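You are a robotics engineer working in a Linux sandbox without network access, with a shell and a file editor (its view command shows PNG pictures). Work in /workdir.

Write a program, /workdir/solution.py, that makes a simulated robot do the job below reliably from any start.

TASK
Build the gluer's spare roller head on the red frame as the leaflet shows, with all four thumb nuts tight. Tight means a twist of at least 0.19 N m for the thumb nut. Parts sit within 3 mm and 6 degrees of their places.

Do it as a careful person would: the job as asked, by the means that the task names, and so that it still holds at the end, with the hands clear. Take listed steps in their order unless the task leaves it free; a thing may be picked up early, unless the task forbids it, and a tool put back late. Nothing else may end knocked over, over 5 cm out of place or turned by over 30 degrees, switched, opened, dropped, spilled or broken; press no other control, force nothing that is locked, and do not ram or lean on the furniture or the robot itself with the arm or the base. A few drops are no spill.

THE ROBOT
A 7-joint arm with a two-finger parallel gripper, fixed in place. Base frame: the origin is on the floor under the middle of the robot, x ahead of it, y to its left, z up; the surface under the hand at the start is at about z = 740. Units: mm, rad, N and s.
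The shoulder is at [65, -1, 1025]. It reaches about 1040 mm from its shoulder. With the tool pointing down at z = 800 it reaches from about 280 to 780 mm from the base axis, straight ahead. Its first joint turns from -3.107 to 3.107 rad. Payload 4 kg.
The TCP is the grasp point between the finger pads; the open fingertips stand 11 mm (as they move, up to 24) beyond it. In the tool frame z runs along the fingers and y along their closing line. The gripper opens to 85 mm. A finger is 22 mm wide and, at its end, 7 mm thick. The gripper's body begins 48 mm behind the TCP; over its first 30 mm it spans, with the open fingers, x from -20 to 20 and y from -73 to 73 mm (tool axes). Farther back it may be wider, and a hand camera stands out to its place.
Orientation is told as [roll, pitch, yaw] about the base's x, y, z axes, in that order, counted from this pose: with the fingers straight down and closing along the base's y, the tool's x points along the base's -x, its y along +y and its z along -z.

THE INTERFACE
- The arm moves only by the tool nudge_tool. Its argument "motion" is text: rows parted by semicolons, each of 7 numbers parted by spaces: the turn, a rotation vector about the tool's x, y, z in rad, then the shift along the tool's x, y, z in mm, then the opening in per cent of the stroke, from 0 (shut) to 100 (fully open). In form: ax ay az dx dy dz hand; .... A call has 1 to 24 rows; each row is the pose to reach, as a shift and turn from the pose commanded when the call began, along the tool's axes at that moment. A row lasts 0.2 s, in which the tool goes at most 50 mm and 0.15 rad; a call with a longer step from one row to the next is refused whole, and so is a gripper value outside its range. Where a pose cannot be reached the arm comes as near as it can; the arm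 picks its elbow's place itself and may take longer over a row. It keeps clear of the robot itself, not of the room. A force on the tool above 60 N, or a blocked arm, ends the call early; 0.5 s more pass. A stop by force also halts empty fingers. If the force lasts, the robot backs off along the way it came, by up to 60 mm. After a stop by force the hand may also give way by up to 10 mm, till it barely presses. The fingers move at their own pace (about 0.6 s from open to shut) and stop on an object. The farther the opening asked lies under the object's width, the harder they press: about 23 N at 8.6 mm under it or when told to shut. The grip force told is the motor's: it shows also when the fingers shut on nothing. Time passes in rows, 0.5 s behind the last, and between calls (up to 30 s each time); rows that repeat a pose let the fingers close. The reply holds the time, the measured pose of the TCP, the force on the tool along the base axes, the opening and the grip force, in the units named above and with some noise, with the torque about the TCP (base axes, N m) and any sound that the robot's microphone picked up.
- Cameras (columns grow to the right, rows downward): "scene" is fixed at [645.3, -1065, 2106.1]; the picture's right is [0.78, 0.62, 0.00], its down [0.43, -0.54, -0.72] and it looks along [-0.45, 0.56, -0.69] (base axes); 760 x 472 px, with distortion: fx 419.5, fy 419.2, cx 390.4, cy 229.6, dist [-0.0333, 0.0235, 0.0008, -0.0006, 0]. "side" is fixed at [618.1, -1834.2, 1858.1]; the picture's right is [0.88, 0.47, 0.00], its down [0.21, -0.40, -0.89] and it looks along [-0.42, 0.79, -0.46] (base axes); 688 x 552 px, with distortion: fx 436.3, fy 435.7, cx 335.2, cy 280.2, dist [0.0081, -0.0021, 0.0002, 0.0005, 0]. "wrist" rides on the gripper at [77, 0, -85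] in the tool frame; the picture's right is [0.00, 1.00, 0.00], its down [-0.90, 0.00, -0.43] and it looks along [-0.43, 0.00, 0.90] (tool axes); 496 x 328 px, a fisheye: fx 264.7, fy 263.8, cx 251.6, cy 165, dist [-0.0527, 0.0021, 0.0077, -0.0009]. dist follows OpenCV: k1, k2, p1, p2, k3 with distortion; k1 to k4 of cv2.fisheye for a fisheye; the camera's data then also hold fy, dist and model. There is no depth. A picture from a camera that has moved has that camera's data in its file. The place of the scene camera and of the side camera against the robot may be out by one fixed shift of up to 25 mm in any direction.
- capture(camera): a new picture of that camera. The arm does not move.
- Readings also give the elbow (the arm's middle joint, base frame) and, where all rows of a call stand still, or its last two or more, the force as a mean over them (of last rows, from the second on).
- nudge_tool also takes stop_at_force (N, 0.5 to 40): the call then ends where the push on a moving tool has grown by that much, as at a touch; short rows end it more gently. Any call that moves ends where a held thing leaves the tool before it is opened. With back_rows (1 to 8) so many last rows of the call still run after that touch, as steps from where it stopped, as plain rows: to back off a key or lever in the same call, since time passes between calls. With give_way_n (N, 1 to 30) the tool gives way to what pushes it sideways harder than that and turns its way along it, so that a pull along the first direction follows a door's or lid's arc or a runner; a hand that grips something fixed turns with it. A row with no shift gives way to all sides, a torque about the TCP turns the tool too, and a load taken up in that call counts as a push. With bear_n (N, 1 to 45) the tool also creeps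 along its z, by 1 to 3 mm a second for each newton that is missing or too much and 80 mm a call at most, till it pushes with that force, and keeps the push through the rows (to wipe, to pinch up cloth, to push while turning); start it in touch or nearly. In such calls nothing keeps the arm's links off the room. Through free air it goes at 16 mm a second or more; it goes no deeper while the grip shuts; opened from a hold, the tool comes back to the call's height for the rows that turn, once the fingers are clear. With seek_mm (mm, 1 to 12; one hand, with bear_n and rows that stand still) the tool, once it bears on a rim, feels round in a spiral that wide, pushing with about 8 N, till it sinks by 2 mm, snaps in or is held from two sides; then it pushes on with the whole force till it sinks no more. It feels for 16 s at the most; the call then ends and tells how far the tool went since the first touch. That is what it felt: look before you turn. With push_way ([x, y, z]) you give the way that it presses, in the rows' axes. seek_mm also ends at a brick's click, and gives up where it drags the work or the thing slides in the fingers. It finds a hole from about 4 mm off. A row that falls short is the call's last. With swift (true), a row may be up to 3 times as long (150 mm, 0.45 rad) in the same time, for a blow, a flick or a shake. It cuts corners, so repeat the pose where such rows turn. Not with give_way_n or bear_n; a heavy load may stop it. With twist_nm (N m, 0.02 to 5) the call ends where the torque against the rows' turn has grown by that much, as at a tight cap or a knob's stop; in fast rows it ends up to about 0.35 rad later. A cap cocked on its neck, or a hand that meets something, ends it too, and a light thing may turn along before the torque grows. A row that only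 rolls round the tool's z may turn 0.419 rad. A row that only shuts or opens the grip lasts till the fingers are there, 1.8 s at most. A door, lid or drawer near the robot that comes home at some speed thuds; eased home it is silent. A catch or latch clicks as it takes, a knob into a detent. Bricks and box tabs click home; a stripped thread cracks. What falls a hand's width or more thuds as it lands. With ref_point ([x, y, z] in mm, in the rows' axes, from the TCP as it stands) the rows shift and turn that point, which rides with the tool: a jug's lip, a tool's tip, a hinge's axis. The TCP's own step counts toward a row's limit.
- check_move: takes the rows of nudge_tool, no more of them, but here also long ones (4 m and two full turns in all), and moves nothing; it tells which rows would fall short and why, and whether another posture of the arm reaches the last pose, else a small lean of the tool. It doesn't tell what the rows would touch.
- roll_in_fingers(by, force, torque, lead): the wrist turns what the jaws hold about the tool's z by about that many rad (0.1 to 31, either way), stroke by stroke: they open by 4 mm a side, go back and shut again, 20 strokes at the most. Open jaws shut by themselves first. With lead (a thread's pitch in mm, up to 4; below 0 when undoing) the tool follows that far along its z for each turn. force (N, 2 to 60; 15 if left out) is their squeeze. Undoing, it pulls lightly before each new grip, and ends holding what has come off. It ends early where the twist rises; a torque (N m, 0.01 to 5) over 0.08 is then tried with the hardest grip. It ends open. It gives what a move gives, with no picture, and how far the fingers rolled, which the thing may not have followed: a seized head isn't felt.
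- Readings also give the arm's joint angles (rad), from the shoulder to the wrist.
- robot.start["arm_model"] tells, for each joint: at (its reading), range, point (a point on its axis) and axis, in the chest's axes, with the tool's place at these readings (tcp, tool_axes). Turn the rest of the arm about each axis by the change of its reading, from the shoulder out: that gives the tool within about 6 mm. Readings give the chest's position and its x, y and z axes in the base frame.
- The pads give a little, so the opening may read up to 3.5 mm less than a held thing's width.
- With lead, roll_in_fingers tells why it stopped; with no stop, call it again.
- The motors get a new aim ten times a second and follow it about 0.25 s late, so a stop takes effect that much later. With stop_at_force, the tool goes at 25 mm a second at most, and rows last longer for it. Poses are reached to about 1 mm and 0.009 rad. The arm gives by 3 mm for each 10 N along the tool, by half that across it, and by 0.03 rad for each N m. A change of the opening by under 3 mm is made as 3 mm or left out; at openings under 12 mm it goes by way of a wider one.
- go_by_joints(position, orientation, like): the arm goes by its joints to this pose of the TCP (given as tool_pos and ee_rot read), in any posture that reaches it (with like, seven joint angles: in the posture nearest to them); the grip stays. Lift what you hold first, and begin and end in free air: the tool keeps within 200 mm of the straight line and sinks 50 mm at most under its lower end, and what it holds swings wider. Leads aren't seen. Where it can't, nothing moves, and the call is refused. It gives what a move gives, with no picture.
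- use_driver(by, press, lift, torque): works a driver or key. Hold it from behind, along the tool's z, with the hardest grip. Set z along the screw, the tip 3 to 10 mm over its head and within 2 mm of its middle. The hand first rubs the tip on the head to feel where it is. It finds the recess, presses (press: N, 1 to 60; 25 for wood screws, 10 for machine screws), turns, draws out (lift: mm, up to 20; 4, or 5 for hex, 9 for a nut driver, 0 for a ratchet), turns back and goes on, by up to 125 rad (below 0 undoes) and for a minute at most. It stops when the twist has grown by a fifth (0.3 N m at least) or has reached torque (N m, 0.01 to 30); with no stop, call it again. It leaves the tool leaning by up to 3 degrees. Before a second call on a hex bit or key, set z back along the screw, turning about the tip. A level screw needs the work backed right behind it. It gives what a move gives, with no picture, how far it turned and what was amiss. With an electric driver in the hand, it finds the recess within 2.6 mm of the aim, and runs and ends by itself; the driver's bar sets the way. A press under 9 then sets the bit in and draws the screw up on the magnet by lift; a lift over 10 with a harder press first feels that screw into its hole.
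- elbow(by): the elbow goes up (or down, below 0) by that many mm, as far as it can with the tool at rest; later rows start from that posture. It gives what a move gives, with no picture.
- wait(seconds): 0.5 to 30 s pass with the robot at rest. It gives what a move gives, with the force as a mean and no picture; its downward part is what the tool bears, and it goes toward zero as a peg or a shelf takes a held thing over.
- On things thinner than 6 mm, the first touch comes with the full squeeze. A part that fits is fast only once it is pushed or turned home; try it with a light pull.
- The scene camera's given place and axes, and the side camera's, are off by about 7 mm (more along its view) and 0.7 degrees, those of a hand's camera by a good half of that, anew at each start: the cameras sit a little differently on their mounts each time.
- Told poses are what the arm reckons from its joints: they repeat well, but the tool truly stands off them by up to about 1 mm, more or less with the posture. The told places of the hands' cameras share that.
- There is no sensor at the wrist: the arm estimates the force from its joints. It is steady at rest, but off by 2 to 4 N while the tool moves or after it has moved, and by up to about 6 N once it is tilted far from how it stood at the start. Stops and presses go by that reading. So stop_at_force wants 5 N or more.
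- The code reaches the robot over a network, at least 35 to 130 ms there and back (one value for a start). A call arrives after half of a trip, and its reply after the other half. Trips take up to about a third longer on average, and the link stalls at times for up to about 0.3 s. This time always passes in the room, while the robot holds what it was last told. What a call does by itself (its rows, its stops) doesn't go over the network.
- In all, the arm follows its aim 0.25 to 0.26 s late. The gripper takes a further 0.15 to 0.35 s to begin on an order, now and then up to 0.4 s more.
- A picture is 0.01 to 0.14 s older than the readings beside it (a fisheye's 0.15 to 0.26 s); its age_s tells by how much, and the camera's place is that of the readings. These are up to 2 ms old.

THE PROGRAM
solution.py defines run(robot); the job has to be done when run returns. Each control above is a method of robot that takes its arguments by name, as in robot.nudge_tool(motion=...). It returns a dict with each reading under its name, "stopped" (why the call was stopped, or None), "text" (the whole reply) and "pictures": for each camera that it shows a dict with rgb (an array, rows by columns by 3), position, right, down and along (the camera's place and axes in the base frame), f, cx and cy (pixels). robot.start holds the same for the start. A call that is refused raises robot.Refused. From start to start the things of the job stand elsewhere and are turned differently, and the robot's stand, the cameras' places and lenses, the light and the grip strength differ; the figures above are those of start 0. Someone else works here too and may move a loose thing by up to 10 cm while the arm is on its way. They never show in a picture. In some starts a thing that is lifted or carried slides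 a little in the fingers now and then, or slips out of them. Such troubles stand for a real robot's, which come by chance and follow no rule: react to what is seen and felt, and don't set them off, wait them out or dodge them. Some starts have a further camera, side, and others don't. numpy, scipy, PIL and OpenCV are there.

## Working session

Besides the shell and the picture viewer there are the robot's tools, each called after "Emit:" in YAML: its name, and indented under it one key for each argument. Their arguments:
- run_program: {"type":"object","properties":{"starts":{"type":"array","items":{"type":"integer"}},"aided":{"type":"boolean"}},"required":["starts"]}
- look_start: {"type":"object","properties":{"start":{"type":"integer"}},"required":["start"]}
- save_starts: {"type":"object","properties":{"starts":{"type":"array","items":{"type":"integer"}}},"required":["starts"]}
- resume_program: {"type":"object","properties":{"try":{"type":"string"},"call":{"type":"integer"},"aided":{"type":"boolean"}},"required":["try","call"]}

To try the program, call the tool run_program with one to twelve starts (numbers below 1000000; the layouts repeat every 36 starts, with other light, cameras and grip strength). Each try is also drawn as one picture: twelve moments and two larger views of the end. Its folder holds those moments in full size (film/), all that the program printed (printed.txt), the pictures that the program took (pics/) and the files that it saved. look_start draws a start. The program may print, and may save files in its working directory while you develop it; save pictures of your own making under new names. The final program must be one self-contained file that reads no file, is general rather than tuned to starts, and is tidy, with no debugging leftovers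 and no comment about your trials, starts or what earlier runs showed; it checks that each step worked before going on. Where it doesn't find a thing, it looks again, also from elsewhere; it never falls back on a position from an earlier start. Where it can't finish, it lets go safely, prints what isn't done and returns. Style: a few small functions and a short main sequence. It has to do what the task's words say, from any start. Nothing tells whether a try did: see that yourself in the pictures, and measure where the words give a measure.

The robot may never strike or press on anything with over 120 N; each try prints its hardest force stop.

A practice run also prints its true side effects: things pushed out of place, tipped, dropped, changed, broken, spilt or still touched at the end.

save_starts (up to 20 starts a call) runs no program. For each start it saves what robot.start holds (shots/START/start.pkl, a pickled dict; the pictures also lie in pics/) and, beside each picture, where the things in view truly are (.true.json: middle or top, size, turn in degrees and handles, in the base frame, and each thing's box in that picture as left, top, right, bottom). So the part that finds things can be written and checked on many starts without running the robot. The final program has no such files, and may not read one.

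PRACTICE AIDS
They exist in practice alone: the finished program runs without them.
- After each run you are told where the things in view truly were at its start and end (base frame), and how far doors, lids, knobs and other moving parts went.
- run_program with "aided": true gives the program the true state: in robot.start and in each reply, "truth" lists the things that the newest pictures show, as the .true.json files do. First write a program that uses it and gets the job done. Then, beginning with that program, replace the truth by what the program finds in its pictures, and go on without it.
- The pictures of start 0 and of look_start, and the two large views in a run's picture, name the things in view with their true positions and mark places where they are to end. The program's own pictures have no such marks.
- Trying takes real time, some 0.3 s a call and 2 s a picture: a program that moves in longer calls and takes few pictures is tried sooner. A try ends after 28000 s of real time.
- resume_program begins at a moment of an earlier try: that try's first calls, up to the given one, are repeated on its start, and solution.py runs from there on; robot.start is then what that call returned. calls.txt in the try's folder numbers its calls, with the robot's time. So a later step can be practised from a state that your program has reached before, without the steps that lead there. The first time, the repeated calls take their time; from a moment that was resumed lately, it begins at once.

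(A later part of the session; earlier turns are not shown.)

```bash
cd /workdir && ls -la . src dev runs 2>/dev/null | head -100 && wc -l src/*.py && cat dev/build.sh && cat dev/harness.py
```

```text
.:
total 112
drwxr-xr-x  9 agent agent  4096 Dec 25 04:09 .
drwxr-xr-x 22 root  root   4096 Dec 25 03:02 ..
drwxr-xr-x  2 agent agent  4096 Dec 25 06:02 __pycache__
drwxr-xr-x  2 agent agent  4096 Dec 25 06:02 dev
drwxr-xr-x  2 agent agent  4096 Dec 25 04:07 pics
drwxr-xr-x 31 agent agent  4096 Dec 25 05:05 runs
drwxr-xr-x 22 agent agent  4096 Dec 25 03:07 shots
-rw-r--r--  1 agent agent 76119 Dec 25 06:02 solution.py
drwxr-xr-x  2 agent agent  4096 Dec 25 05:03 src
drwxr-xr-x  3 agent agent  4096 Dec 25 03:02 start0

dev:
total 20464
drwxr-xr-x 2 agent agent    4096 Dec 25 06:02 .
drwxr-xr-x 9 agent agent    4096 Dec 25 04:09 ..
-rw-r--r-- 1 agent agent    2151 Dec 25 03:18 ba.py
-rw-r--r-- 1 agent agent    2328 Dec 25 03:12 base.py
-rwxr-xr-x 1 agent agent     116 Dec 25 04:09 build.sh
-rw-r--r-- 1 agent agent    4044 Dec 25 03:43 cal.pkl
-rw-r--r-- 1 agent agent    1755 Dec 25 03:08 cam.py
-rw-r--r-- 1 agent agent     884 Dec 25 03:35 col.py
-rw-r--r-- 1 agent agent    2056 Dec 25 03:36 col2.py
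-rw-r--r-- 1 agent agent    1384 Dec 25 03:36 col3.py
-rw-r--r-- 1 agent agent    6728 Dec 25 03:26 core.py
-rw-r--r-- 1 agent agent    4863 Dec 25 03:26 dims.py
-rw-r--r-- 1 agent agent    1971 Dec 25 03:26 dims2.py
-rw-r--r-- 1 agent agent    3437 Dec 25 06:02 harness.py
-rw-r--r-- 1 agent agent    1022 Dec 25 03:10 leaf.py
-rw-r--r-- 1 agent agent    1555 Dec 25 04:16 lib.py
-rw-r--r-- 1 agent agent    3026 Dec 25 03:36 mounts.pkl
-rw-r--r-- 1 agent agent       1 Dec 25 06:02 none.py
-rw-r--r-- 1 agent agent    1100 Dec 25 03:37 ortho.py
-rwxr-xr-x 1 agent agent     246 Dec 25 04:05 par.sh
-rw-r--r-- 1 agent agent     339 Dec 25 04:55 quick.py
-rw-r--r-- 1 agent agent 2308035 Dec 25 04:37 res0.pkl
-rw-r--r-- 1 agent agent 2308035 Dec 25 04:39 res11.pkl
-rw-r--r-- 1 agent agent 2308035 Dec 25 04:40 res12.pkl
-rw-r--r-- 1 agent agent 2308035 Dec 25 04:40 res14.pkl
-rw-r--r-- 1 agent agent 2308035 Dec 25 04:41 res16.pkl
-rw-r--r-- 1 agent agent 2308035 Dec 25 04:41 res17.pkl
-rw-r--r-- 1 agent agent 2308035 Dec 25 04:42 res19.pkl
-rw-r--r-- 1 agent agent 2308035 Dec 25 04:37 res3.pkl
-rw-r--r-- 1 agent agent 2308035 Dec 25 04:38 res4.pkl
-rw-r--r-- 1 agent agent     126 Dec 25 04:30 sh7.py
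-rw-r--r-- 1 agent agent     484 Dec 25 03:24 show.py
-rw-r--r-- 1 agent agent     781 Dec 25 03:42 t1.py
-rw-r--r-- 1 agent agent     454 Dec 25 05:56 t10.py
-rw-r--r-- 1 agent agent    1478 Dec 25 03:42 t2.py
-rw-r--r-- 1 agent agent    1612 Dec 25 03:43 t3.py
-rw-r--r-- 1 agent agent    1410 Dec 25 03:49 t4.py
-rw-r--r-- 1 agent agent     786 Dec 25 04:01 t5.py
-rw-r--r-- 1 agent agent     445 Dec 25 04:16 t6.py
-rw-r--r-- 1 agent agent    1830 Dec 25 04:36 t7.py
-rw-r--r-- 1 agent agent    1476 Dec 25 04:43 t8.py
-rw-r--r-- 1 agent agent    1503 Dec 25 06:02 t9.py
-rw-r--r-- 1 agent agent     734 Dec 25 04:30 try7.py
-rw-r--r-- 1 agent agent     687 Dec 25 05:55 v.py
-rw-r--r-- 1 agent agent     581 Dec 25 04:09 x1.py
-rw-r--r-- 1 agent agent    1493 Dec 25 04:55 x2.py
-rw-r--r-- 1 agent agent     397 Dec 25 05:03 x3.py

runs:
total 124
drwxr-xr-x 31 agent agent 4096 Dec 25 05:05 .
drwxr-xr-x  9 agent agent 4096 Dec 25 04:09 ..
drwxr-xr-x  3 agent agent 4096 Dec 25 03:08 002_start1
drwxr-xr-x  4 agent agent 4096 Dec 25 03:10 003_start0
drwxr-xr-x  4 agent agent 4096 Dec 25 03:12 004_start2
drwxr-xr-x  4 agent agent 4096 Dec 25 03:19 005_start2
drwxr-xr-x  4 agent agent 4096 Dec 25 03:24 006_start2
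drwxr-xr-x  4 agent agent 4096 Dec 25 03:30 007_start0
drwxr-xr-x  4 agent agent 4096 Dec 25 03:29 007_start1
drwxr-xr-x  4 agent agent 4096 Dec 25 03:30 007_start11
drwxr-xr-x  4 agent agent 4096 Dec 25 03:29 007_start12
drwxr-xr-x  4 agent agent 4096 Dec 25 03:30 007_start14
drwxr-xr-x  4 agent agent 4096 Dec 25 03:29 007_start15
drwxr-xr-x  4 agent agent 4096 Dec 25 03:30 007_start16
drwxr-xr-x  4 agent agent 4096 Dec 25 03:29 007_start17
drwxr-xr-x  4 agent agent 4096 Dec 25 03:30 007_start19
drwxr-xr-x  4 agent agent 4096 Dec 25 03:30 007_start3
drwxr-xr-x  4 agent agent 4096 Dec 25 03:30 007_start4
drwxr-xr-x  4 agent agent 4096 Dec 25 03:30 007_start5
drwxr-xr-x  4 agent agent 4096 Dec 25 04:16 008_start19
drwxr-xr-x  4 agent agent 4096 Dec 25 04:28 009_start0
drwxr-xr-x  4 agent agent 4096 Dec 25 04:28 009_start11
drwxr-xr-x  4 agent agent 4096 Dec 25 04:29 009_start12
drwxr-xr-x  4 agent agent 4096 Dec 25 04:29 009_start14
drwxr-xr-x  4 agent agent 4096 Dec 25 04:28 009_start16
drwxr-xr-x  4 agent agent 4096 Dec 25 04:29 009_start17
drwxr-xr-x  4 agent agent 4096 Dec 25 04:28 009_start3
drwxr-xr-x  4 agent agent 4096 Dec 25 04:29 009_start4
drwxr-xr-x  4 agent agent 4096 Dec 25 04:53 010_start1
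drwxr-xr-x  4 agent agent 4096 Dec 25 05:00 011_start1
drwxr-xr-x  4 agent agent 4096 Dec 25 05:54 012_start0

src:
total 96
drwxr-xr-x 2 agent agent  4096 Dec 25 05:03 .
  293 src/1_model.py
  295 src/2_vision.py
  165 src/3_bench.py
  159 src/4_arm.py
  111 src/5_look.py
  166 src/6_plan.py
  294 src/7_work.py
 1483 total
#!/bin/bash
cd /workdir; cat src/[1-9]*.py dev/harness.py dev/$1.py > solution.py; python -m py_compile solution.py


# ======== development harness
import pickle as _pk, time as _tm
_LOG = dict(pics=[], notes=[])
_photo = Arm.photograph
def _photograph(self):
    v = _photo(self)
    p = {k: v.lens[k] for k in v.lens if k not in ('rgb',)}
    p['png'] = cv2.imencode('.png', v.lens['rgb'])[1]; p['width'] = self.width; p['time'] = self.reply['time']
    p['tool'] = self.tool.copy(); v.index = len(_LOG['pics']); _LOG['pics'].append(p); _LOG['mount'] = self.mount; _LOG['gains'] = self.gains
    return v
Arm.photograph = _photograph
def note(*a):
    _LOG['notes'].append((len(_LOG['pics']),) + a)
def say(*a):
    with open('log.txt', 'a') as f: print('p%d' % len(_LOG['pics']), *a, file=f)
def _d(A, B, k=None):
    D = inv(A) @ B; m = k.shape.middle if k else np.zeros(3)
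    return np.round(np.r_[apply(D, m) - m, np.degrees(turn_of(D))], 1)
def _desc(h):
    g = h.grasp.tool
    return f"w{h.grasp.pinch.width:.0f} o{h.opening:.0f} lean{np.degrees(angle(h.tool[:3,2],-Z)):.0f} c{h.cost:.1f}"
def DEBUG(tag, *a):
    if tag == 'discover': return
    if tag == 'inspect':
        p, m, V = a; note(tag, p.kind.name, p.pose.copy(), [v.index for v in V])
        return say('==', p.kind.name, np.round(p.middle), 'tilt %.0f merit %.2f' % (np.degrees(angle(p.pose[:3, 2], Z)), m), 't', _LOG['pics'][-1]['time'])
    if tag == 'plan':
        p, s, e, final = a
        return say(tag, _desc(s), '>', _desc(e), 'at', np.round(e.pose[:3, 3]), 'tip', np.round(apply(s.grasp.tool, (0, 0, fingertip(s.grasp.pinch.width)))), final)
    if tag == 'ready':
        p, v = a; return note(tag, p.kind.name, p.pose.copy(), [v.index])
    if tag == 'hand':
        p, v, held, st, sl = a; note(tag, p.kind.name, p.pose.copy(), [v.index]); note('held', v.index, held.copy())
        c = apply(held, p.kind.shape.middle)
        def d(s):
            D = inv(v.tool) @ s.pose @ inv(held); return str(np.round(np.r_[apply(D, c) - c, np.degrees(turn_of(D))], 1)) + ' e%.2f' % s.edges
        return say(tag, d(st), *(['SLID', d(sl)] if p.pose is sl.pose else []))
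    if tag == 'frame':
        b, F, v = a; note(tag, 'frame', F.copy(), [v.index]); s = judge(FRAME, F, [v], b.things()[1:])
        return say(tag, _d(b.frame, F), 'e%.2f l%.0f' % (s.edges, s.length))
    if tag == 'check':
        b, p, V, T, shift, tilt, s = a; note(tag, p.kind.name, p.pose.copy(), [v.index for v in V]); note('state', state(b)); save()
        return say(tag, 'shift %.1f tilt %.1f' % (shift, np.degrees(tilt)), np.round((p.middle - apply(T, p.kind.shape.middle)) @ T[:3, :3], 1), 'e%.2f l%.0f' % (s.edges, s.length))
    if tag in ('state', 'again'):
        note('state', state(a[0])); note('maps', a[0].corner, np.uint8(a[0].ground - 740), a[0].bare, a[0].area, a[0].boards, [v.index for v in a[1]] if len(a) > 1 else None)
        return say(tag, 'missing', [k.name for k in LEAFLET if a[0].missing(k)])
    if tag == 'TROUBLE': print('p%d' % len(_LOG['pics']), a[0][:60])
    say(tag, *[np.round(x, 2) if isinstance(x, (float, np.ndarray)) else ' / '.join(l for l in x.split('\n') if not l.startswith(('time', 'ee_rot', 'joint', 'elbow', 'chest'))) if isinstance(x, str) else x for x in a])
def save():
    _pk.dump(_LOG, open('log.pkl', 'wb'))
def state(bench):
    return bench.frame.copy(), [(p.kind.name, p.pose.copy(), p.seat) for p in bench.parts]
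np.set_printoptions(suppress=True, linewidth=200)
_run = run
def run(robot):
    try: _run(robot)
    finally: save()
```

```bash
cd /workdir && cat src/1_model.py src/2_vision.py
```

```text
"""Builds the gluer's spare roller head on the red frame, in the order of the leaflet.

Models of the parts are fitted to the hand camera's pictures. Lengths are in mm, angles in rad,
and a pose is a 4 x 4 matrix in the base frame.
"""
from dataclasses import dataclass
from functools import lru_cache
from itertools import product

import cv2
import numpy as np
from numpy.linalg import inv, norm
from scipy.spatial.transform import Rotation

X, Y, Z = np.eye(3)
TABLE, BOARD = 740.0, 749.0
STUD_TOP = 166.0  # above the frame's foot
THREAD = 6.5      # how far above its seat a nut's thread takes
SHOULDER = np.array([60.0, 0.0, 1025.0])


class Trouble(Exception):
    """A step did not work out."""


# ---------------------------------------------------------------- geometry

def pose(place=(0, 0, 0), turn=(0, 0, 0)):
    result = np.eye(4)
    result[:3, :3] = cv2.Rodrigues(np.array(turn, float))[0]
    result[:3, 3] = place
    return result


def put_at(T, place):
    return pose(place - T[:3, 3]) @ T


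def apply(T, points):
    return np.asarray(points, float) @ T[:3, :3].T + T[:3, 3]


def turn_of(T):
    return Rotation.from_matrix(T[:3, :3]).as_rotvec()


def angle(a, b):
    return np.arctan2(norm(np.cross(a, b)), np.dot(a, b))


def wrap(a):
    return (a + np.pi) % (2 * np.pi) - np.pi


def around(count):
    return np.arange(count) * 2 * np.pi / count


def spaced(low, high, step):
    """The middles of equal pieces, about a step long, from low to high."""
    count = max(1, round((high - low) / step))
    return low + (np.arange(count) + 0.5) * (high - low) / count


def lattice(*axes):
    return np.stack(np.meshgrid(*axes, indexing='ij'), -1).reshape(-1, len(axes)).astype(float)


def mirrored(box, *axes):
    boxes = [tuple(box)]
    for axis in axes:
        boxes += [tuple(-v if i // 2 == axis else v for i, v in enumerate(b)) for b in boxes]
    return boxes


def on_rod(rod, height, heading, scale=1.0):
    axis, u, v, radius = rod[:4]
    rows = np.broadcast_arrays(height, u + scale * radius * np.cos(heading), v + scale * radius * np.sin(heading))
    return np.array([rows[(i - axis) % 3].ravel() for i in range(3)]).T


class Shape:
    """Boxes (x0, x1, y0, y1, z0, z1), and rods and holes (axis, u, v, radius, from, to)."""

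    def __init__(self, boxes=(), rods=(), holes=(), step=1.5, grain=1.4):
        corners = np.array(boxes, float).reshape(-1, 3, 2)
        self.low, self.high, self.rods, self.step = corners.min(2), corners.max(2), rods, step
        edges = [*self.box_edges(), *self.rims([*rods, *holes])]
        self.edges, self.tangents = (np.vstack(part) for part in zip(*edges))
        self.skin = np.vstack(list(self.faces(grain)))
        self.pieces = [lattice(*box) for box in corners]
        self.pieces += [on_rod(rod, np.array(rod[4:])[:, None], around(16)) for rod in rods]
        self.middle = (self.skin.min(0) + self.skin.max(0)) / 2
        self.size = np.ptp(self.skin, axis=0)

    def box_edges(self):
        for (low, high), axis in product(zip(self.low, self.high), range(3)):
            points = lattice(*[spaced(low[i], high[i], self.step) if i == axis else (low[i], high[i])
                               for i in range(3)])
            along, u, v = np.roll(np.eye(3), -axis, 0)
            filled = sum(self.contains(points + 0.1 * (i * u + j * v)) for i, j in product((1, -1), repeat=2))
            points = points[filled % 2 == 1]
            yield points, np.tile(along, (len(points), 1))

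    def rims(self, rods):
        for rod in rods:
            heading = around(max(12, round(2 * np.pi * rod[3] / self.step)))
            for height in rod[4:]:
                yield on_rod(rod, height, heading), on_rod((rod[0], 0, 0, 1), 0, heading + np.pi / 2)

    def faces(self, grain):
        def span(low, high):
            return np.linspace(low, high, int((high - low) / grain) + 2)
        for (low, high), axis in product(zip(self.low, self.high), range(3)):
            yield lattice(*[(low[i], high[i]) if i == axis else span(low[i], high[i]) for i in range(3)])
        for rod in self.rods:
            heading = around(int(2 * np.pi * rod[3] / grain) + 4)
            yield on_rod(rod, span(*rod[4:])[:, None], heading)
            for height in rod[4:]:
                yield on_rod(rod, height, heading, span(0, rod[3])[:, None] / rod[3])

    def contains(self, points, margin=0.0):
        inside = ((points[:, None] > self.low - margin) & (points[:, None] < self.high + margin)).all(2).any(1)
        for axis, u, v, radius, low, high in self.rods:
            h, a, b = np.roll(points, -axis, 1).T
            inside |= (np.hypot(a - u, b - v) < radius + margin) & (h > low - margin) & (h < high + margin)
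        return inside

    def hides(self, eye, points, shrink=0.15):
        """For each point: does the shape lie between it and the eye?"""
        starts = np.float32(points.T)
        rays = np.float32(eye)[:, None] - starts + np.float32(1e-4)
        a, b = ((np.float32(side.T)[:, :, None] - starts[:, None]) / rays[:, None]
                for side in (self.low + shrink, self.high - shrink))
        hidden = (np.minimum(a, b).max(0, initial=0) < np.maximum(a, b).min(0, initial=1)).any(0)
        for axis, u, v, radius, low, high in self.rods:
            order = [axis, (axis + 1) % 3, (axis + 2) % 3]
            (h, p, q), (dh, dp, dq) = starts[order] - [[0], [u], [v]], rays[order]
            square = dp * dp + dq * dq
            nearest = -(p * dp + q * dq) / square
            half = np.sqrt(np.maximum(nearest ** 2 - (p * p + q * q - (radius - shrink) ** 2) / square, 0))
            a, b = (low + shrink - h) / dh, (high - shrink - h) / dh
            hidden |= (np.maximum(np.maximum(nearest - half, 0), np.minimum(a, b))
                       < np.minimum(np.minimum(nearest + half, 1), np.maximum(a, b)))
        return hidden

    def outline(self, eye, most):
        """Points and tangents of the edges that an eye sees, and the length that each stands for."""
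        points, tangents = [self.edges], [self.tangents]
        for rod in self.rods:
            u, v = eye[(rod[0] + 1) % 3] - rod[1], eye[(rod[0] + 2) % 3] - rod[2]
            grazing = np.arctan2(v, u) + np.array([[1], [-1]]) * np.arccos(min(1, rod[3] / np.hypot(u, v)))
            points.append(on_rod(rod, spaced(*rod[4:], self.step), grazing))
            tangents.append(0 * points[-1] + (X, Y, Z)[rod[0]])
        points, tangents = np.vstack(points), np.vstack(tangents)
        share = min(1, most / len(points))
        chosen = np.flatnonzero(np.arange(len(points)) * 0.618034 % 1 < share)
        chosen = chosen[~self.hides(eye, points[chosen])]
        return points[chosen], tangents[chosen], self.step / share


# ---------------------------------------------------------------- the gripper and the parts

def fingertip(width):
    """How far the fingertips stand beyond the TCP."""
    return np.sqrt(57.5 ** 2 - (width / 2 - 5.5) ** 2) - 33


@lru_cache
def gripper(width):
    tip, half = fingertip(width), width / 2
    finger = [(-11, 11, half, half + 7.2, tip - 38, tip), (-13.5, 13.5, half + 5, half + 15, tip - 38, tip - 5.5),
              (-20, 20, max(half - 5, 9), half + 25, -66, tip - 38), (-14, 14, half + 9, 63 + width / 7, -100, tip - 48)]
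    body = [(-12.5, 12.5, -45, 45, -100, -48), (66, 95, -13, 13, -125, -84), (30, 95, -20, 20, -125, -103),
            (0, 82, -48, 48, -168, -145)]
    return Shape([box for link in finger for box in mirrored(link, 1)] + body,
                 [(2, 0, 0, 39, -146, -98), (2, 0, 0, 47, -230, -146)], step=50, grain=3)


@lru_cache
def fingers(width):
    """What of the gripper can stand in the camera's way."""
    tip, half = fingertip(width), width / 2
    return Shape(mirrored((-12, 12, half - 0.5, half + 8.5, tip - 38, tip + 1), 1)
                 + mirrored((-10, 10, half, half + 16, tip - 38, tip - 5), 1)
                 + mirrored((-21, 21, half - 1, half + 38, -100, tip - 37), 1)
                 + [(-21, 21, -45, 45, -100, -47)], step=50, grain=5)


def bearing_block(height, notch):
    return Shape([(-10.4, 10.4, -14.5, 14.5, 0, notch)] + mirrored((6.6, 10.4, 14.5, 20.5, 0, height), 0, 1)
                 + mirrored((-10.4, 10.4, 6.4, 14.5, notch, height - 2), 1)
                 + mirrored((-10.4, 10.4, 7.9, 14.5, height - 2, height), 1))


def roller(radius):
    ends = [(6, 55, 100), (6, -100, -55), (8.5, 71, 74), (8.5, -74, -71)]
    return Shape(rods=[(0, 0, 0, *rod) for rod in [(radius, -55, 55), *ends]], step=2)


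def uprights(radius, low, high, xs, ys):
    return [(2, x, y, radius, low, high) for x, y in product(xs, ys)]


# Hue (degrees), saturation and brightness ranges, in pictures balanced on the boards' wood.
COLOURS = dict(
    red=(-12, 12, 0.42, 1, 0.15, 9), mat=(68, 150, 0.11, 0.33, 0.15, 9), wood=(28, 41, 0.33, 0.61, 0.4, 9),
    brass=(32, 70, 0.63, 1, 0.2, 9), glare=(0, 90, 0, 1, 4, 9), green=(100, 140, 0.36, 1, 0.15, 9),
    teal=(145, 185, 0.3, 1, 0.15, 9), blue=(185, 235, 0.25, 1, 0.3, 9), black=(-60, 65, 0, 0.3, 0, 0.46),
    grey=(-60, 68, 0, 0.3, 0.36, 9), pale=(-60, 300, 0, 0.09, 0.2, 9), olive=(36, 50, 0.25, 0.63, 0.2, 0.72))


@dataclass(eq=False)
class Pinch:
    """A way to hold a part."""
    axis: int            # the part's axis along which the fingers close
    width: float
    middle: tuple        # the point between the pads
    depths: tuple        # how far the fingertips may reach past it, the best first
    cost: float = 0.0
    sense: int = 1       # -1: the fingers spread inside the part


@dataclass(eq=False)
class Kind:
    name: str
    shape: Shape
    colours: tuple
    seats: tuple = ()          # where such parts belong, in the frame's axes
    entry: float = 0.0         # the height in the frame at which its guides take it
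    pinches: tuple = ()
    slide: float = 0.0         # how far it may be left to slide down its guides
    round_about: int = None    # the axis about which any turn leaves it the same
    same_turned: tuple = (2,)  # the axes about which half a turn leaves it the same

    @property
    def large(self):
        return self.shape.size.max() > 60


def towers(z, ys=(0,)):
    return tuple((x, y, z) for x, y in product((85.2, -85.2), ys))


def block_pinches(height, depths):
    return Pinch(0, 20.8, (0, 0, height), depths), Pinch(1, 41, (0, 0, height), (7, 3, -2), 0.5)


FRAME = Kind('frame', Shape(
    [(-115, 115, -80, 80, 0, 12.5)]
    + mirrored((79.3, 91, 15.1, 35, 12.5, 139.5), 0, 1) + mirrored((79.3, 91, 17.6, 35, 139.5, 142.5), 0, 1)
    + mirrored((79.3, 91, -15.1, 15.1, 12.5, 40), 0)
    + mirrored((-50, 50, 41.6, 72, 65, 71), 1) + mirrored((39.5, 49.5, 52, 70, 12.5, 65), 0, 1)
    + mirrored((67, 70, -14.5, 14.5, 12.5, 20.4), 0) + mirrored((37, 53, 30.1, 33.1, 12.5, 20.4), 0, 1),
    uprights(3, 142.5, 166, (85.2, -85.2), (26, -26))
    + uprights(2.5, 71, 80.4, (32, -32), (-63.2,)) + uprights(2.5, 71, 80.4, (20, -20), (63.2,)),
    step=2), ('red',), same_turned=())
TROUGH = Kind('glue trough', Shape(
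    [(-66, 66, -29, 29, 0, 2)] + mirrored((-66, 66, 27, 29, 2, 27), 1) + mirrored((64, 66, -27, 27, 2, 27), 0),
    step=2), ('grey', 'pale'), ((0, 0, 12.5),), 20.4,
    (Pinch(1, 24, (0, 0, 15), (7, 3), sense=-1), Pinch(1, 58, (0, 0, 22), (8, 4)),
     *(Pinch(1, 2, (0, y, 20), (10, 5), 0.3) for y in (28, -28)),
     *(Pinch(0, 2, (x, 0, 15), (8, 3), 0.6) for x in (65, -65))), slide=2)
SHORT = Kind('short bearing block', bearing_block(22, 7), ('brass', 'glare'), towers(40), 142.5,
             block_pinches(14, (5, 2, -1)), slide=28)
RIBBED = Kind('ribbed glue roller', roller(23.4), ('olive',), ((0, 0, 53),), 71,
              (Pinch(1, 46.8, (0, 0, 0), (7,)),), slide=20, round_about=0)
COMB = Kind('stripper comb', Shape(
    [(-55, 55, -5, 25, 0, 3), (-55, 55, 21, 25, 3, 15)]
    + [(x - 3.75, x + 3.75, -25, -5, 0, 3) for x in range(-45, 46, 15)],
    holes=uprights(3.4, 0, 3, (20, -20), (12,)), step=2), ('teal',), ((0, 51.2, 71),), 80.4,
    tuple(Pinch(1, 4, (x, 23, 10), (5, 2, -1), abs(x) / 60) for x in (0, 36, -36)), slide=3, same_turned=())
PLATE = Kind('feed plate', Shape(
    [(-55, 55, -25, 25, 0, 3)] + mirrored((51, 55, -25, 25, 3, 15), 0),
    holes=uprights(3.5, 0, 3, (32, -32), (-12,)), step=2), ('brass', 'glare'), ((0, -51.2, 71),), 80.4,
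    (*(Pinch(0, 4, (x, y, 10), (5, 2, -1), abs(y) / 30) for x in (53, -53) for y in (0, -7)),
     *(Pinch(1, 50, (x, 0, 7), (5, 2, -1), 0.8) for x in (49, -49))), slide=3, same_turned=())
TALL = Kind('tall bearing block', bearing_block(48, 32), ('grey', 'pale'), towers(62), 142.5,
            block_pinches(30, (7, 2, -4)))
CHROME = Kind('chrome roller', roller(18), ('grey', 'pale'), ((0, 0, 100),), 119,
              (Pinch(1, 36, (0, 0, 0), (8,)),), slide=2, round_about=0)
KEEPER = Kind('keeper block', Shape(
    [(-10.4, 10.4, -14.5, 14.5, 0, 14)] + mirrored((6.6, 10.4, 14.5, 20.5, 0, 14), 0, 1),
    [(2, 0, 0, 3.4, 14, 20)]), ('black', 'pale'), towers(110), 142.5, block_pinches(8, (5, 2, -1)))
BUFFER = Kind('green buffer', Shape(rods=[(2, 0, 0, 10, 0, 18)], holes=[(2, 0, 0, 3.8, 0, 18)]), ('green',),
              towers(124), 130, (Pinch(0, 20, (0, 0, 9), (5, 2, -2)),), round_about=2, same_turned=(0,))
BAR = Kind('bridge bar', Shape([(-9, 9, -37, 37, 0, 10)], holes=uprights(3.7, 0, 10, (0,), (26, -26))), ('blue',),
           towers(142.5), 166, (Pinch(0, 18, (0, 0, 5), (4, 1)), Pinch(1, 74, (0, 0, 5), (3, 0), 1)),
           same_turned=(0, 1, 2))
NUT = Kind('thumb nut', Shape(rods=[(2, 0, 0, 12.1, 5, 15), (2, 0, 0, 6, 0, 5)], holes=[(2, 0, 0, 2.6, 0, 15)]),
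           ('brass', 'glare'), towers(152.5, (26, -26)), 166, (Pinch(0, 24.2, (0, 0, 10), (5, 2, -1)),),
           round_about=2, same_turned=())
LEAFLET = (TROUGH, SHORT, RIBBED, COMB, PLATE, TALL, CHROME, KEEPER, BUFFER, BAR, NUT)


# ---------------------------------------------------------------- pictures

CAMERA = pose((77, 0, -85), (0, -0.446, 0)) @ pose(turn=Z * np.pi / 2)
FREE = np.array([30, 30, 30, 1, 1, 1])  # how loosely a fit is tied to the pose it starts from
UPRIGHT = np.array([30, 30, 1, 0.002, 0.002, 1])


def to_hsv(rgb):
    hsv = cv2.cvtColor(rgb.astype(np.float32) / 255, cv2.COLOR_RGB2HSV)
    hsv[..., 0] = (hsv[..., 0] + 60) % 360 - 60
    return hsv


def within(hsv, ranges):
    return ((hsv >= ranges[::2]) & (hsv <= ranges[1::2])).all(-1)


def white_balance(picture):
    """The gains that give the boards their usual colour."""
    wood = picture['rgb'][within(to_hsv(picture['rgb']), (27, 42, 0.3, 0.6, 0.42, 1))]
    return np.array([190, 150, 100]) / np.median(wood, 0) if len(wood) > 2000 else np.ones(3)


def balanced_hsv(image, gains):
    """Hue, saturation and brightness, with a clipped red restored and glare set apart."""
    rgb = image * gains
    rgb[..., 0] = np.maximum(rgb[..., 0], (image[..., 0] > 248) * 1.27 * rgb[..., 1])
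    hsv = to_hsv(rgb)
    hsv[image[..., 1] > 243] = (60, 0, 5)
    return hsv


def edge_maps(image):
    """How much of an edge lies at or next to each pixel, for eight directions."""
    image = cv2.GaussianBlur(image, (0, 0), 0.7)
    du, dv = (cv2.Sobel(image, cv2.CV_32F, *order) / 8 for order in ((1, 0), (0, 1)))
    uu, uv, vv = (du * du).sum(2), (du * dv).sum(2), (dv * dv).sum(2)
    maps = (((uu - vv) * np.cos(a) + 2 * uv * np.sin(a)) / (uu + vv + 50) for a in around(8))
    return [cv2.GaussianBlur(m.clip(0).astype(np.float32) ** 2, (0, 0), 1) for m in maps]


class View:
    """A picture of the hand camera, whose error of mounting is `mount`."""

    def __init__(self, picture, width, gains, mount):
        self.lens, self.fingers = picture, fingers(round(width))
        told = pose(picture['position'])
        told[:3, :3] = Rotation.from_matrix(np.array([picture[k] for k in ('right', 'down', 'along')]).T).as_matrix()
        self.tool = told @ inv(CAMERA)
        self.remount(mount)
        self.image = cv2.GaussianBlur(picture['rgb'].astype(np.float32), (0, 0), 0.5)
        self.hsv = balanced_hsv(cv2.GaussianBlur(self.image, (0, 0), 0.6), gains)
        self.edges, self.masks = edge_maps(self.image), {}
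        rows, columns = self.image.shape[:2]
        self.field = cv2.circle(np.zeros((rows, columns), np.float32), (columns // 2, rows // 2), 262, 1, -1)
        self.field[:4] = self.field[-4:] = self.field[:, :4] = self.field[:, -4:] = 0

    def remount(self, mount):
        self.camera = self.tool @ CAMERA @ mount
        self.eye = self.camera[:3, 3]

    def mask(self, colours):
        if colours not in self.masks:
            self.masks[colours] = np.any([within(self.hsv, COLOURS[c]) for c in colours], 0).astype(np.float32)
        return self.masks[colours]

    def project(self, points):
        local, lens = (points - self.eye) @ self.camera[:3, :3], self.lens
        off = np.hypot(local[..., 0], local[..., 1]) + 1e-9
        theta = np.minimum(np.arctan2(off, local[..., 2]), 1.4)
        (k1, k2, k3, k4), t = lens['dist'][:4], theta * theta
        scale = theta * (1 + t * (k1 + t * (k2 + t * (k3 + t * k4)))) / off
        return local[..., :2] * scale[..., None] * (lens['f'], lens['fy']) + (lens['cx'], lens['cy'])

    def in_the_way(self, place, radius, others=()):
        """Those of the fingers and the other things that may hide something near a place."""
        sight, found = place - self.eye, []
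        for shape, T in [(self.fingers, self.tool), *others]:
            offset = apply(T, shape.middle) - self.eye
            along = np.clip(offset @ sight / (sight @ sight), 0, 1)
            if norm(offset - along * sight) < norm(shape.size) / 2 + along * radius:
                found.append((shape, inv(T)))
        return found

    def sees(self, points, others=()):
        seen = lookup(self.field, self.project(points)) > 0
        if seen.any():
            for shape, back in self.in_the_way(points.mean(0), norm(np.ptp(points, axis=0)), others):
                seen[seen] = ~shape.hides(apply(back, self.eye), apply(back, points[seen]), 0)
        return seen

    def outline(self, shape, T, most=3000):
        """The edge points that face the camera: place, pixel, normal, pixels per mm of shift, length in pixels."""
        points, tangents, step = shape.outline((self.eye - T[:3, 3]) @ T[:3, :3], most)
        points = apply(T, points)
        uv = self.project(points[:, None] + 0.1 * np.eye(4, 3))
        slope = (uv[:, :3] - uv[:, 3:]) * 10
        along = np.einsum('ni,nij->nj', tangents @ T[:3, :3].T, slope)
        length = np.hypot(*along.T) + 1e-9
        return points, uv[:, 3], along[:, ::-1] * [-1, 1] / length[:, None], slope, length * step

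    def visible(self, shape, T, others):
        outline = self.outline(shape, T)
        seen = self.sees(outline[0], others)
        return [column[seen] for column in outline]

    def nearest_edges(self, uv, normal, reach):
        """How far along each normal the nearest edge lies, and how clear it is (0 to 1)."""
        steps = np.arange(-round(2 * reach) - 2, round(2 * reach) + 3) / 2
        line = uv[:, None] + steps[:, None] * normal[:, None]
        left, middle, right = (sample(self.image, line + k * (normal[:, None, ::-1] * [1, -1])) for k in (-1, 0, 1))
        profile = (left + middle + right) / 3
        rise = norm(profile[:, 2:] - profile[:, :-2], axis=2)
        a, b, c, steps = rise[:, :-2], rise[:, 1:-1], rise[:, 2:], steps[2:-2]
        peaks = ((b >= a) & (b > c)) * b / (b + 12) * np.exp(-1.4 * (steps / reach) ** 2)
        rows, best = np.arange(len(uv)), peaks.argmax(1)
        a, b, c = a[rows, best], b[rows, best], c[rows, best]
        offset = steps[best] + 0.25 * ((a - c) / np.minimum(a - 2 * b + c, -1e-6)).clip(-1, 1)
        slant = norm(left - right, axis=2)[rows, best + 2] / 2
        contrast = (profile[rows, best + 2].max(1) / 12).clip(4, 12)
        return offset, (peaks[rows, best] > 0) * ((b - 2 - 1.5 * slant) / contrast).clip(0, 1)

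    def covered(self, things):
        """The pixels that things (shape, pose) take up."""
        mask = np.zeros(self.image.shape[:2], np.uint8)
        for shape, T in things:
            for piece in shape.pieces:
                corners = (self.project(apply(T, piece)) * 8).astype(np.int32)
                cv2.fillConvexPoly(mask, cv2.convexHull(corners), 1, shift=3)
        return mask

    def clear_of(self, things):
        """The pixels that show neither the fingers nor the things."""
        return self.field * (1 - cv2.dilate(self.covered([(self.fingers, self.tool), *things]), disc(2)))


def disc(radius):
    return cv2.getStructuringElement(cv2.MORPH_ELLIPSE, (2 * radius + 1,) * 2)


def lookup(image, uv):
    u, v = (uv + 0.5).astype(int).T
    return image[v.clip(0, image.shape[0] - 1), u.clip(0, image.shape[1] - 1)]


def sample(image, uv):
    uv = uv.astype(np.float32)
    return cv2.remap(image, uv[..., 0], uv[..., 1], cv2.INTER_LINEAR, borderMode=cv2.BORDER_REPLICATE)


def edge_terms(view, shape, T, others, reach):
    """Edge points, their pixels per mm across the edge, their misses in pixels and their weights."""
    points, uv, normal, slope, length = view.visible(shape, T, others)
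    if not len(points):
        return points, points, length, length
    miss, clear = view.nearest_edges(uv, normal, reach)
    return points, np.einsum('nij,nj->ni', slope, normal), miss, clear * np.minimum(length / 2, 1)


def solve(rows, miss, weight, reach, offset, spread):
    """The robust least-squares step, for unknowns that stand `offset` from where they are expected."""
    step, tie = np.zeros(len(spread)), 1 / np.asarray(spread, float) ** 2
    for _ in range(5):
        w = weight / (1 + ((miss - rows @ step) / (0.3 * reach)) ** 2) ** 1.5
        step = np.linalg.solve(rows.T @ (rows * w[:, None]) + np.diag(tie), rows.T @ (w * miss) - tie * offset)
    return step


def motion_rows(points, across, T):
    return np.c_[across, np.cross(points - T[:3, 3], across)].reshape(-1, 2, 3) @ T[:3, :3]


def fit(shape, T, views, spread=FREE, others=(), reaches=(4, 3, 2.5, 2, 1.5, 1.5), axes=np.eye(4), prior=None):
    """Moves a shape until its edges lie on those in the views; `spread` counts along `axes`."""
    start = put_at(axes, apply(T if prior is None else prior, shape.middle))
    held = inv(start) @ (T if prior is None else prior)
    anchor = T @ inv(held)
    for reach in reaches:
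        terms = [edge_terms(view, shape, anchor @ held, others, reach) for view in views]
        points, across, miss, weight = (np.concatenate(part) for part in zip(*terms))
        moved = inv(start) @ anchor
        step = solve(motion_rows(points, across, anchor).reshape(-1, 6), miss, weight, reach,
                     np.r_[moved[:3, 3], turn_of(moved)], spread)
        anchor = anchor @ pose(step[:3], step[3:])
    return anchor @ held


def calibrate(frame, views):
    """Fits the frame's pose and the camera's error of mounting together."""
    mount = np.eye(4)
    for reach in (10, 8, 6, 5, 4, 3, 2.5, 2, 1.5, 1.5):
        rows, misses, weights = [], [], []
        for view in views:
            view.remount(mount)
            points, across, miss, weight = edge_terms(view, FRAME.shape, frame, (), reach)
            rows.append(np.c_[motion_rows(points, across, frame), -motion_rows(points, across, view.camera)])
            misses.append(miss)
            weights.append(weight)
        rows = np.vstack(rows)
        step = solve(np.c_[rows[:, :, :3].reshape(-1, 6), rows[:, :, 3:].reshape(-1, 6)], np.concatenate(misses),
                     np.concatenate(weights), reach, 0, [9, 9, 1e-3, 1e-5, 1e-5, 0.1, 5, 5, 5, 0.02, 0.02, 0.02])
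        frame, mount = frame @ pose(step[:3], step[3:6]), mount @ pose(step[6:9], step[9:])
    for view in views:
        view.remount(mount)
    return frame, mount


@dataclass(eq=False)
class Sighting:
    """A pose for a part, and how well the pictures bear it out."""
    pose: np.ndarray
    edges: float    # the share of its visible edges that were found
    fill: float     # the share of its area that has its colour
    length: float   # the visible edges, in pixels
    spill: float    # the area around it that has its colour, as a share of its own
    bare: float     # the share of its area that looks like the bench

    @property
    def worth(self):
        """For choosing between poses of one part."""
        return self.length * (self.edges - 0.25 - 0.5 * self.spill - 0.5 * self.bare)

    @property
    def merit(self):
        """For telling whether the part is there at all."""
        return (self.edges + 0.3 * min(self.fill, 0.5) - 0.5 * self.spill - 0.05) * self.length / (self.length + 30)


def judge(kind, T, views, others=()):
    found, length, area, filled, spilt, bare = 0, 1e-9, 1e-9, 0, 0, 0
    for view in views:
        _, uv, normal, _, lengths = view.visible(kind.shape, T, others)
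        if len(uv):
            miss, clear = view.nearest_edges(uv, normal, 1.5)
            found, length = found + lengths @ (clear * np.exp(-(miss / 0.9) ** 2)), length + lengths.sum()
            body, clear, colour = view.covered([(kind.shape, T)]), view.clear_of(others), view.mask(kind.colours)
            area, filled = area + (body * clear).sum(), filled + (body * clear * colour).sum()
            spilt += ((cv2.dilate(body, disc(5)) - body) * clear * colour).sum()
            bare += (body * clear * (1 - colour) * view.mask(('mat', 'wood'))).sum()
    return Sighting(T, found / length, filled / area, length, spilt / area, bare / area)


def search(kind, views, poses, shifts, others=(), keep=6):
    """The most promising of the poses, each moved by the best of the shifts."""
    shape, moves = kind.shape, np.float32(np.c_[shifts, np.ones(len(shifts))])
    inner = shape.skin[np.arange(60) * 7919 % len(shape.skin)] * 0.85 + shape.middle * 0.15
    scores, counts = np.zeros((len(poses), len(shifts))), np.full(len(poses), 30.0)
    for view in views:
        clear, centre = view.clear_of(()), apply(poses[0], shape.middle)
        clear *= 1 - view.covered([(s, T) for s, T in others if norm(apply(T, s.middle) - view.eye) < norm(centre - view.eye)])
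        maps = np.array([*view.edges, 0.5 * view.mask(kind.colours)]) * clear
        for i, T in enumerate(poses):
            _, uv, normal, slope, _ = view.outline(shape, T, 200)
            fill = view.project(apply(T, inner[:len(uv) // 2]))
            layers = np.r_[np.round(np.arctan2(normal[:, 1], normal[:, 0]) * 8 / np.pi) % 8, np.full(len(fill), 8)]
            terms = np.float32(np.concatenate([np.r_[slope, slope[:len(fill)]], np.r_[uv, fill][:, None] + 0.5], 1))
            u, v = (np.int32(moves @ terms[..., k].T) for k in (0, 1))
            scores[i] += maps.take(u + v * clear.shape[1] + np.int32(layers * clear.size), mode='clip').sum(1)
            counts[i] += 0.3 * len(uv) + 0.7 * lookup(clear, uv).sum()
    order = np.argsort(-scores.max(1) / counts)[:keep]
    return [pose(shifts[scores[i].argmax()]) @ poses[i] for i in order]


@lru_cache
def ways_to_lie(kind, tipped):
    """Poses on the plane z = 0, about the z axis: upright and a little tilted, or tipped over."""
    shape, ways = kind.shape, {}
    tilts = (0.3, np.pi / 2, np.pi) if tipped else (0, 0.14)
    if not kind.large:
        tilts = (0.85, np.pi / 2, 2.3, 2.8, np.pi) if tipped else (0, 0.35)
    spread, lopsided = np.cov(shape.edges.T), shape.edges.mean(0) + shape.skin.mean(0) - 2 * shape.middle
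    for tilt, side, yaw in product(tilts, around(4), around(60 if kind.large else 20)):
        T = pose(turn=Z * yaw) @ pose(turn=Y * tilt) @ pose(turn=Z * side) @ pose(-shape.middle)
        look = np.r_[(T[:3, :3] @ spread @ T[:3, :3].T).ravel(), T[:3, :3] @ lopsided * 10]
        ways.setdefault(tuple(np.round(look + 0.123)), pose(-Z * apply(T, shape.edges)[:, 2].min()) @ T)
    return list(ways.values())


def candidates(kind, place, views, others, tipped, keep=6):
    """Fitted poses for a part of this kind that lies about this place on the bench."""
    span = np.arange(-6, 7) * 3 if kind.large else np.arange(-4, 5) * 2.5
    poses = [pose((*place[:2], TABLE if place[2] < TABLE + 45 else place[2] - apply(T, kind.shape.middle)[2] - 5)) @ T
             for T in ways_to_lie(kind, tipped)]
    shifts = lattice(span, span, (0, 9, 18) if kind.large else (0, 4.5, 9))
    return [fit(kind.shape, T, views, others=others) for T in search(kind, views, poses, shifts, others, keep)]


def neighbours(kind, T, views, others):
    """Fitted poses that are easily taken for this one."""
    middle = pose(kind.shape.middle)
    moves = [pose(axis * by) for axis, by in product((X, Y, Z), (-10, -5, 5, 10))]
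    moves += [middle @ pose(turn=axis * by) @ inv(middle) for axis, by in product((X, Y, Z), (-1.57, -0.4, 0.4, 1.57, 3.14))]
    return [fit(kind.shape, T @ move, views, others=others, reaches=(6, 4, 3, 2.5, 2, 1.5, 1.5)) for move in moves]
```

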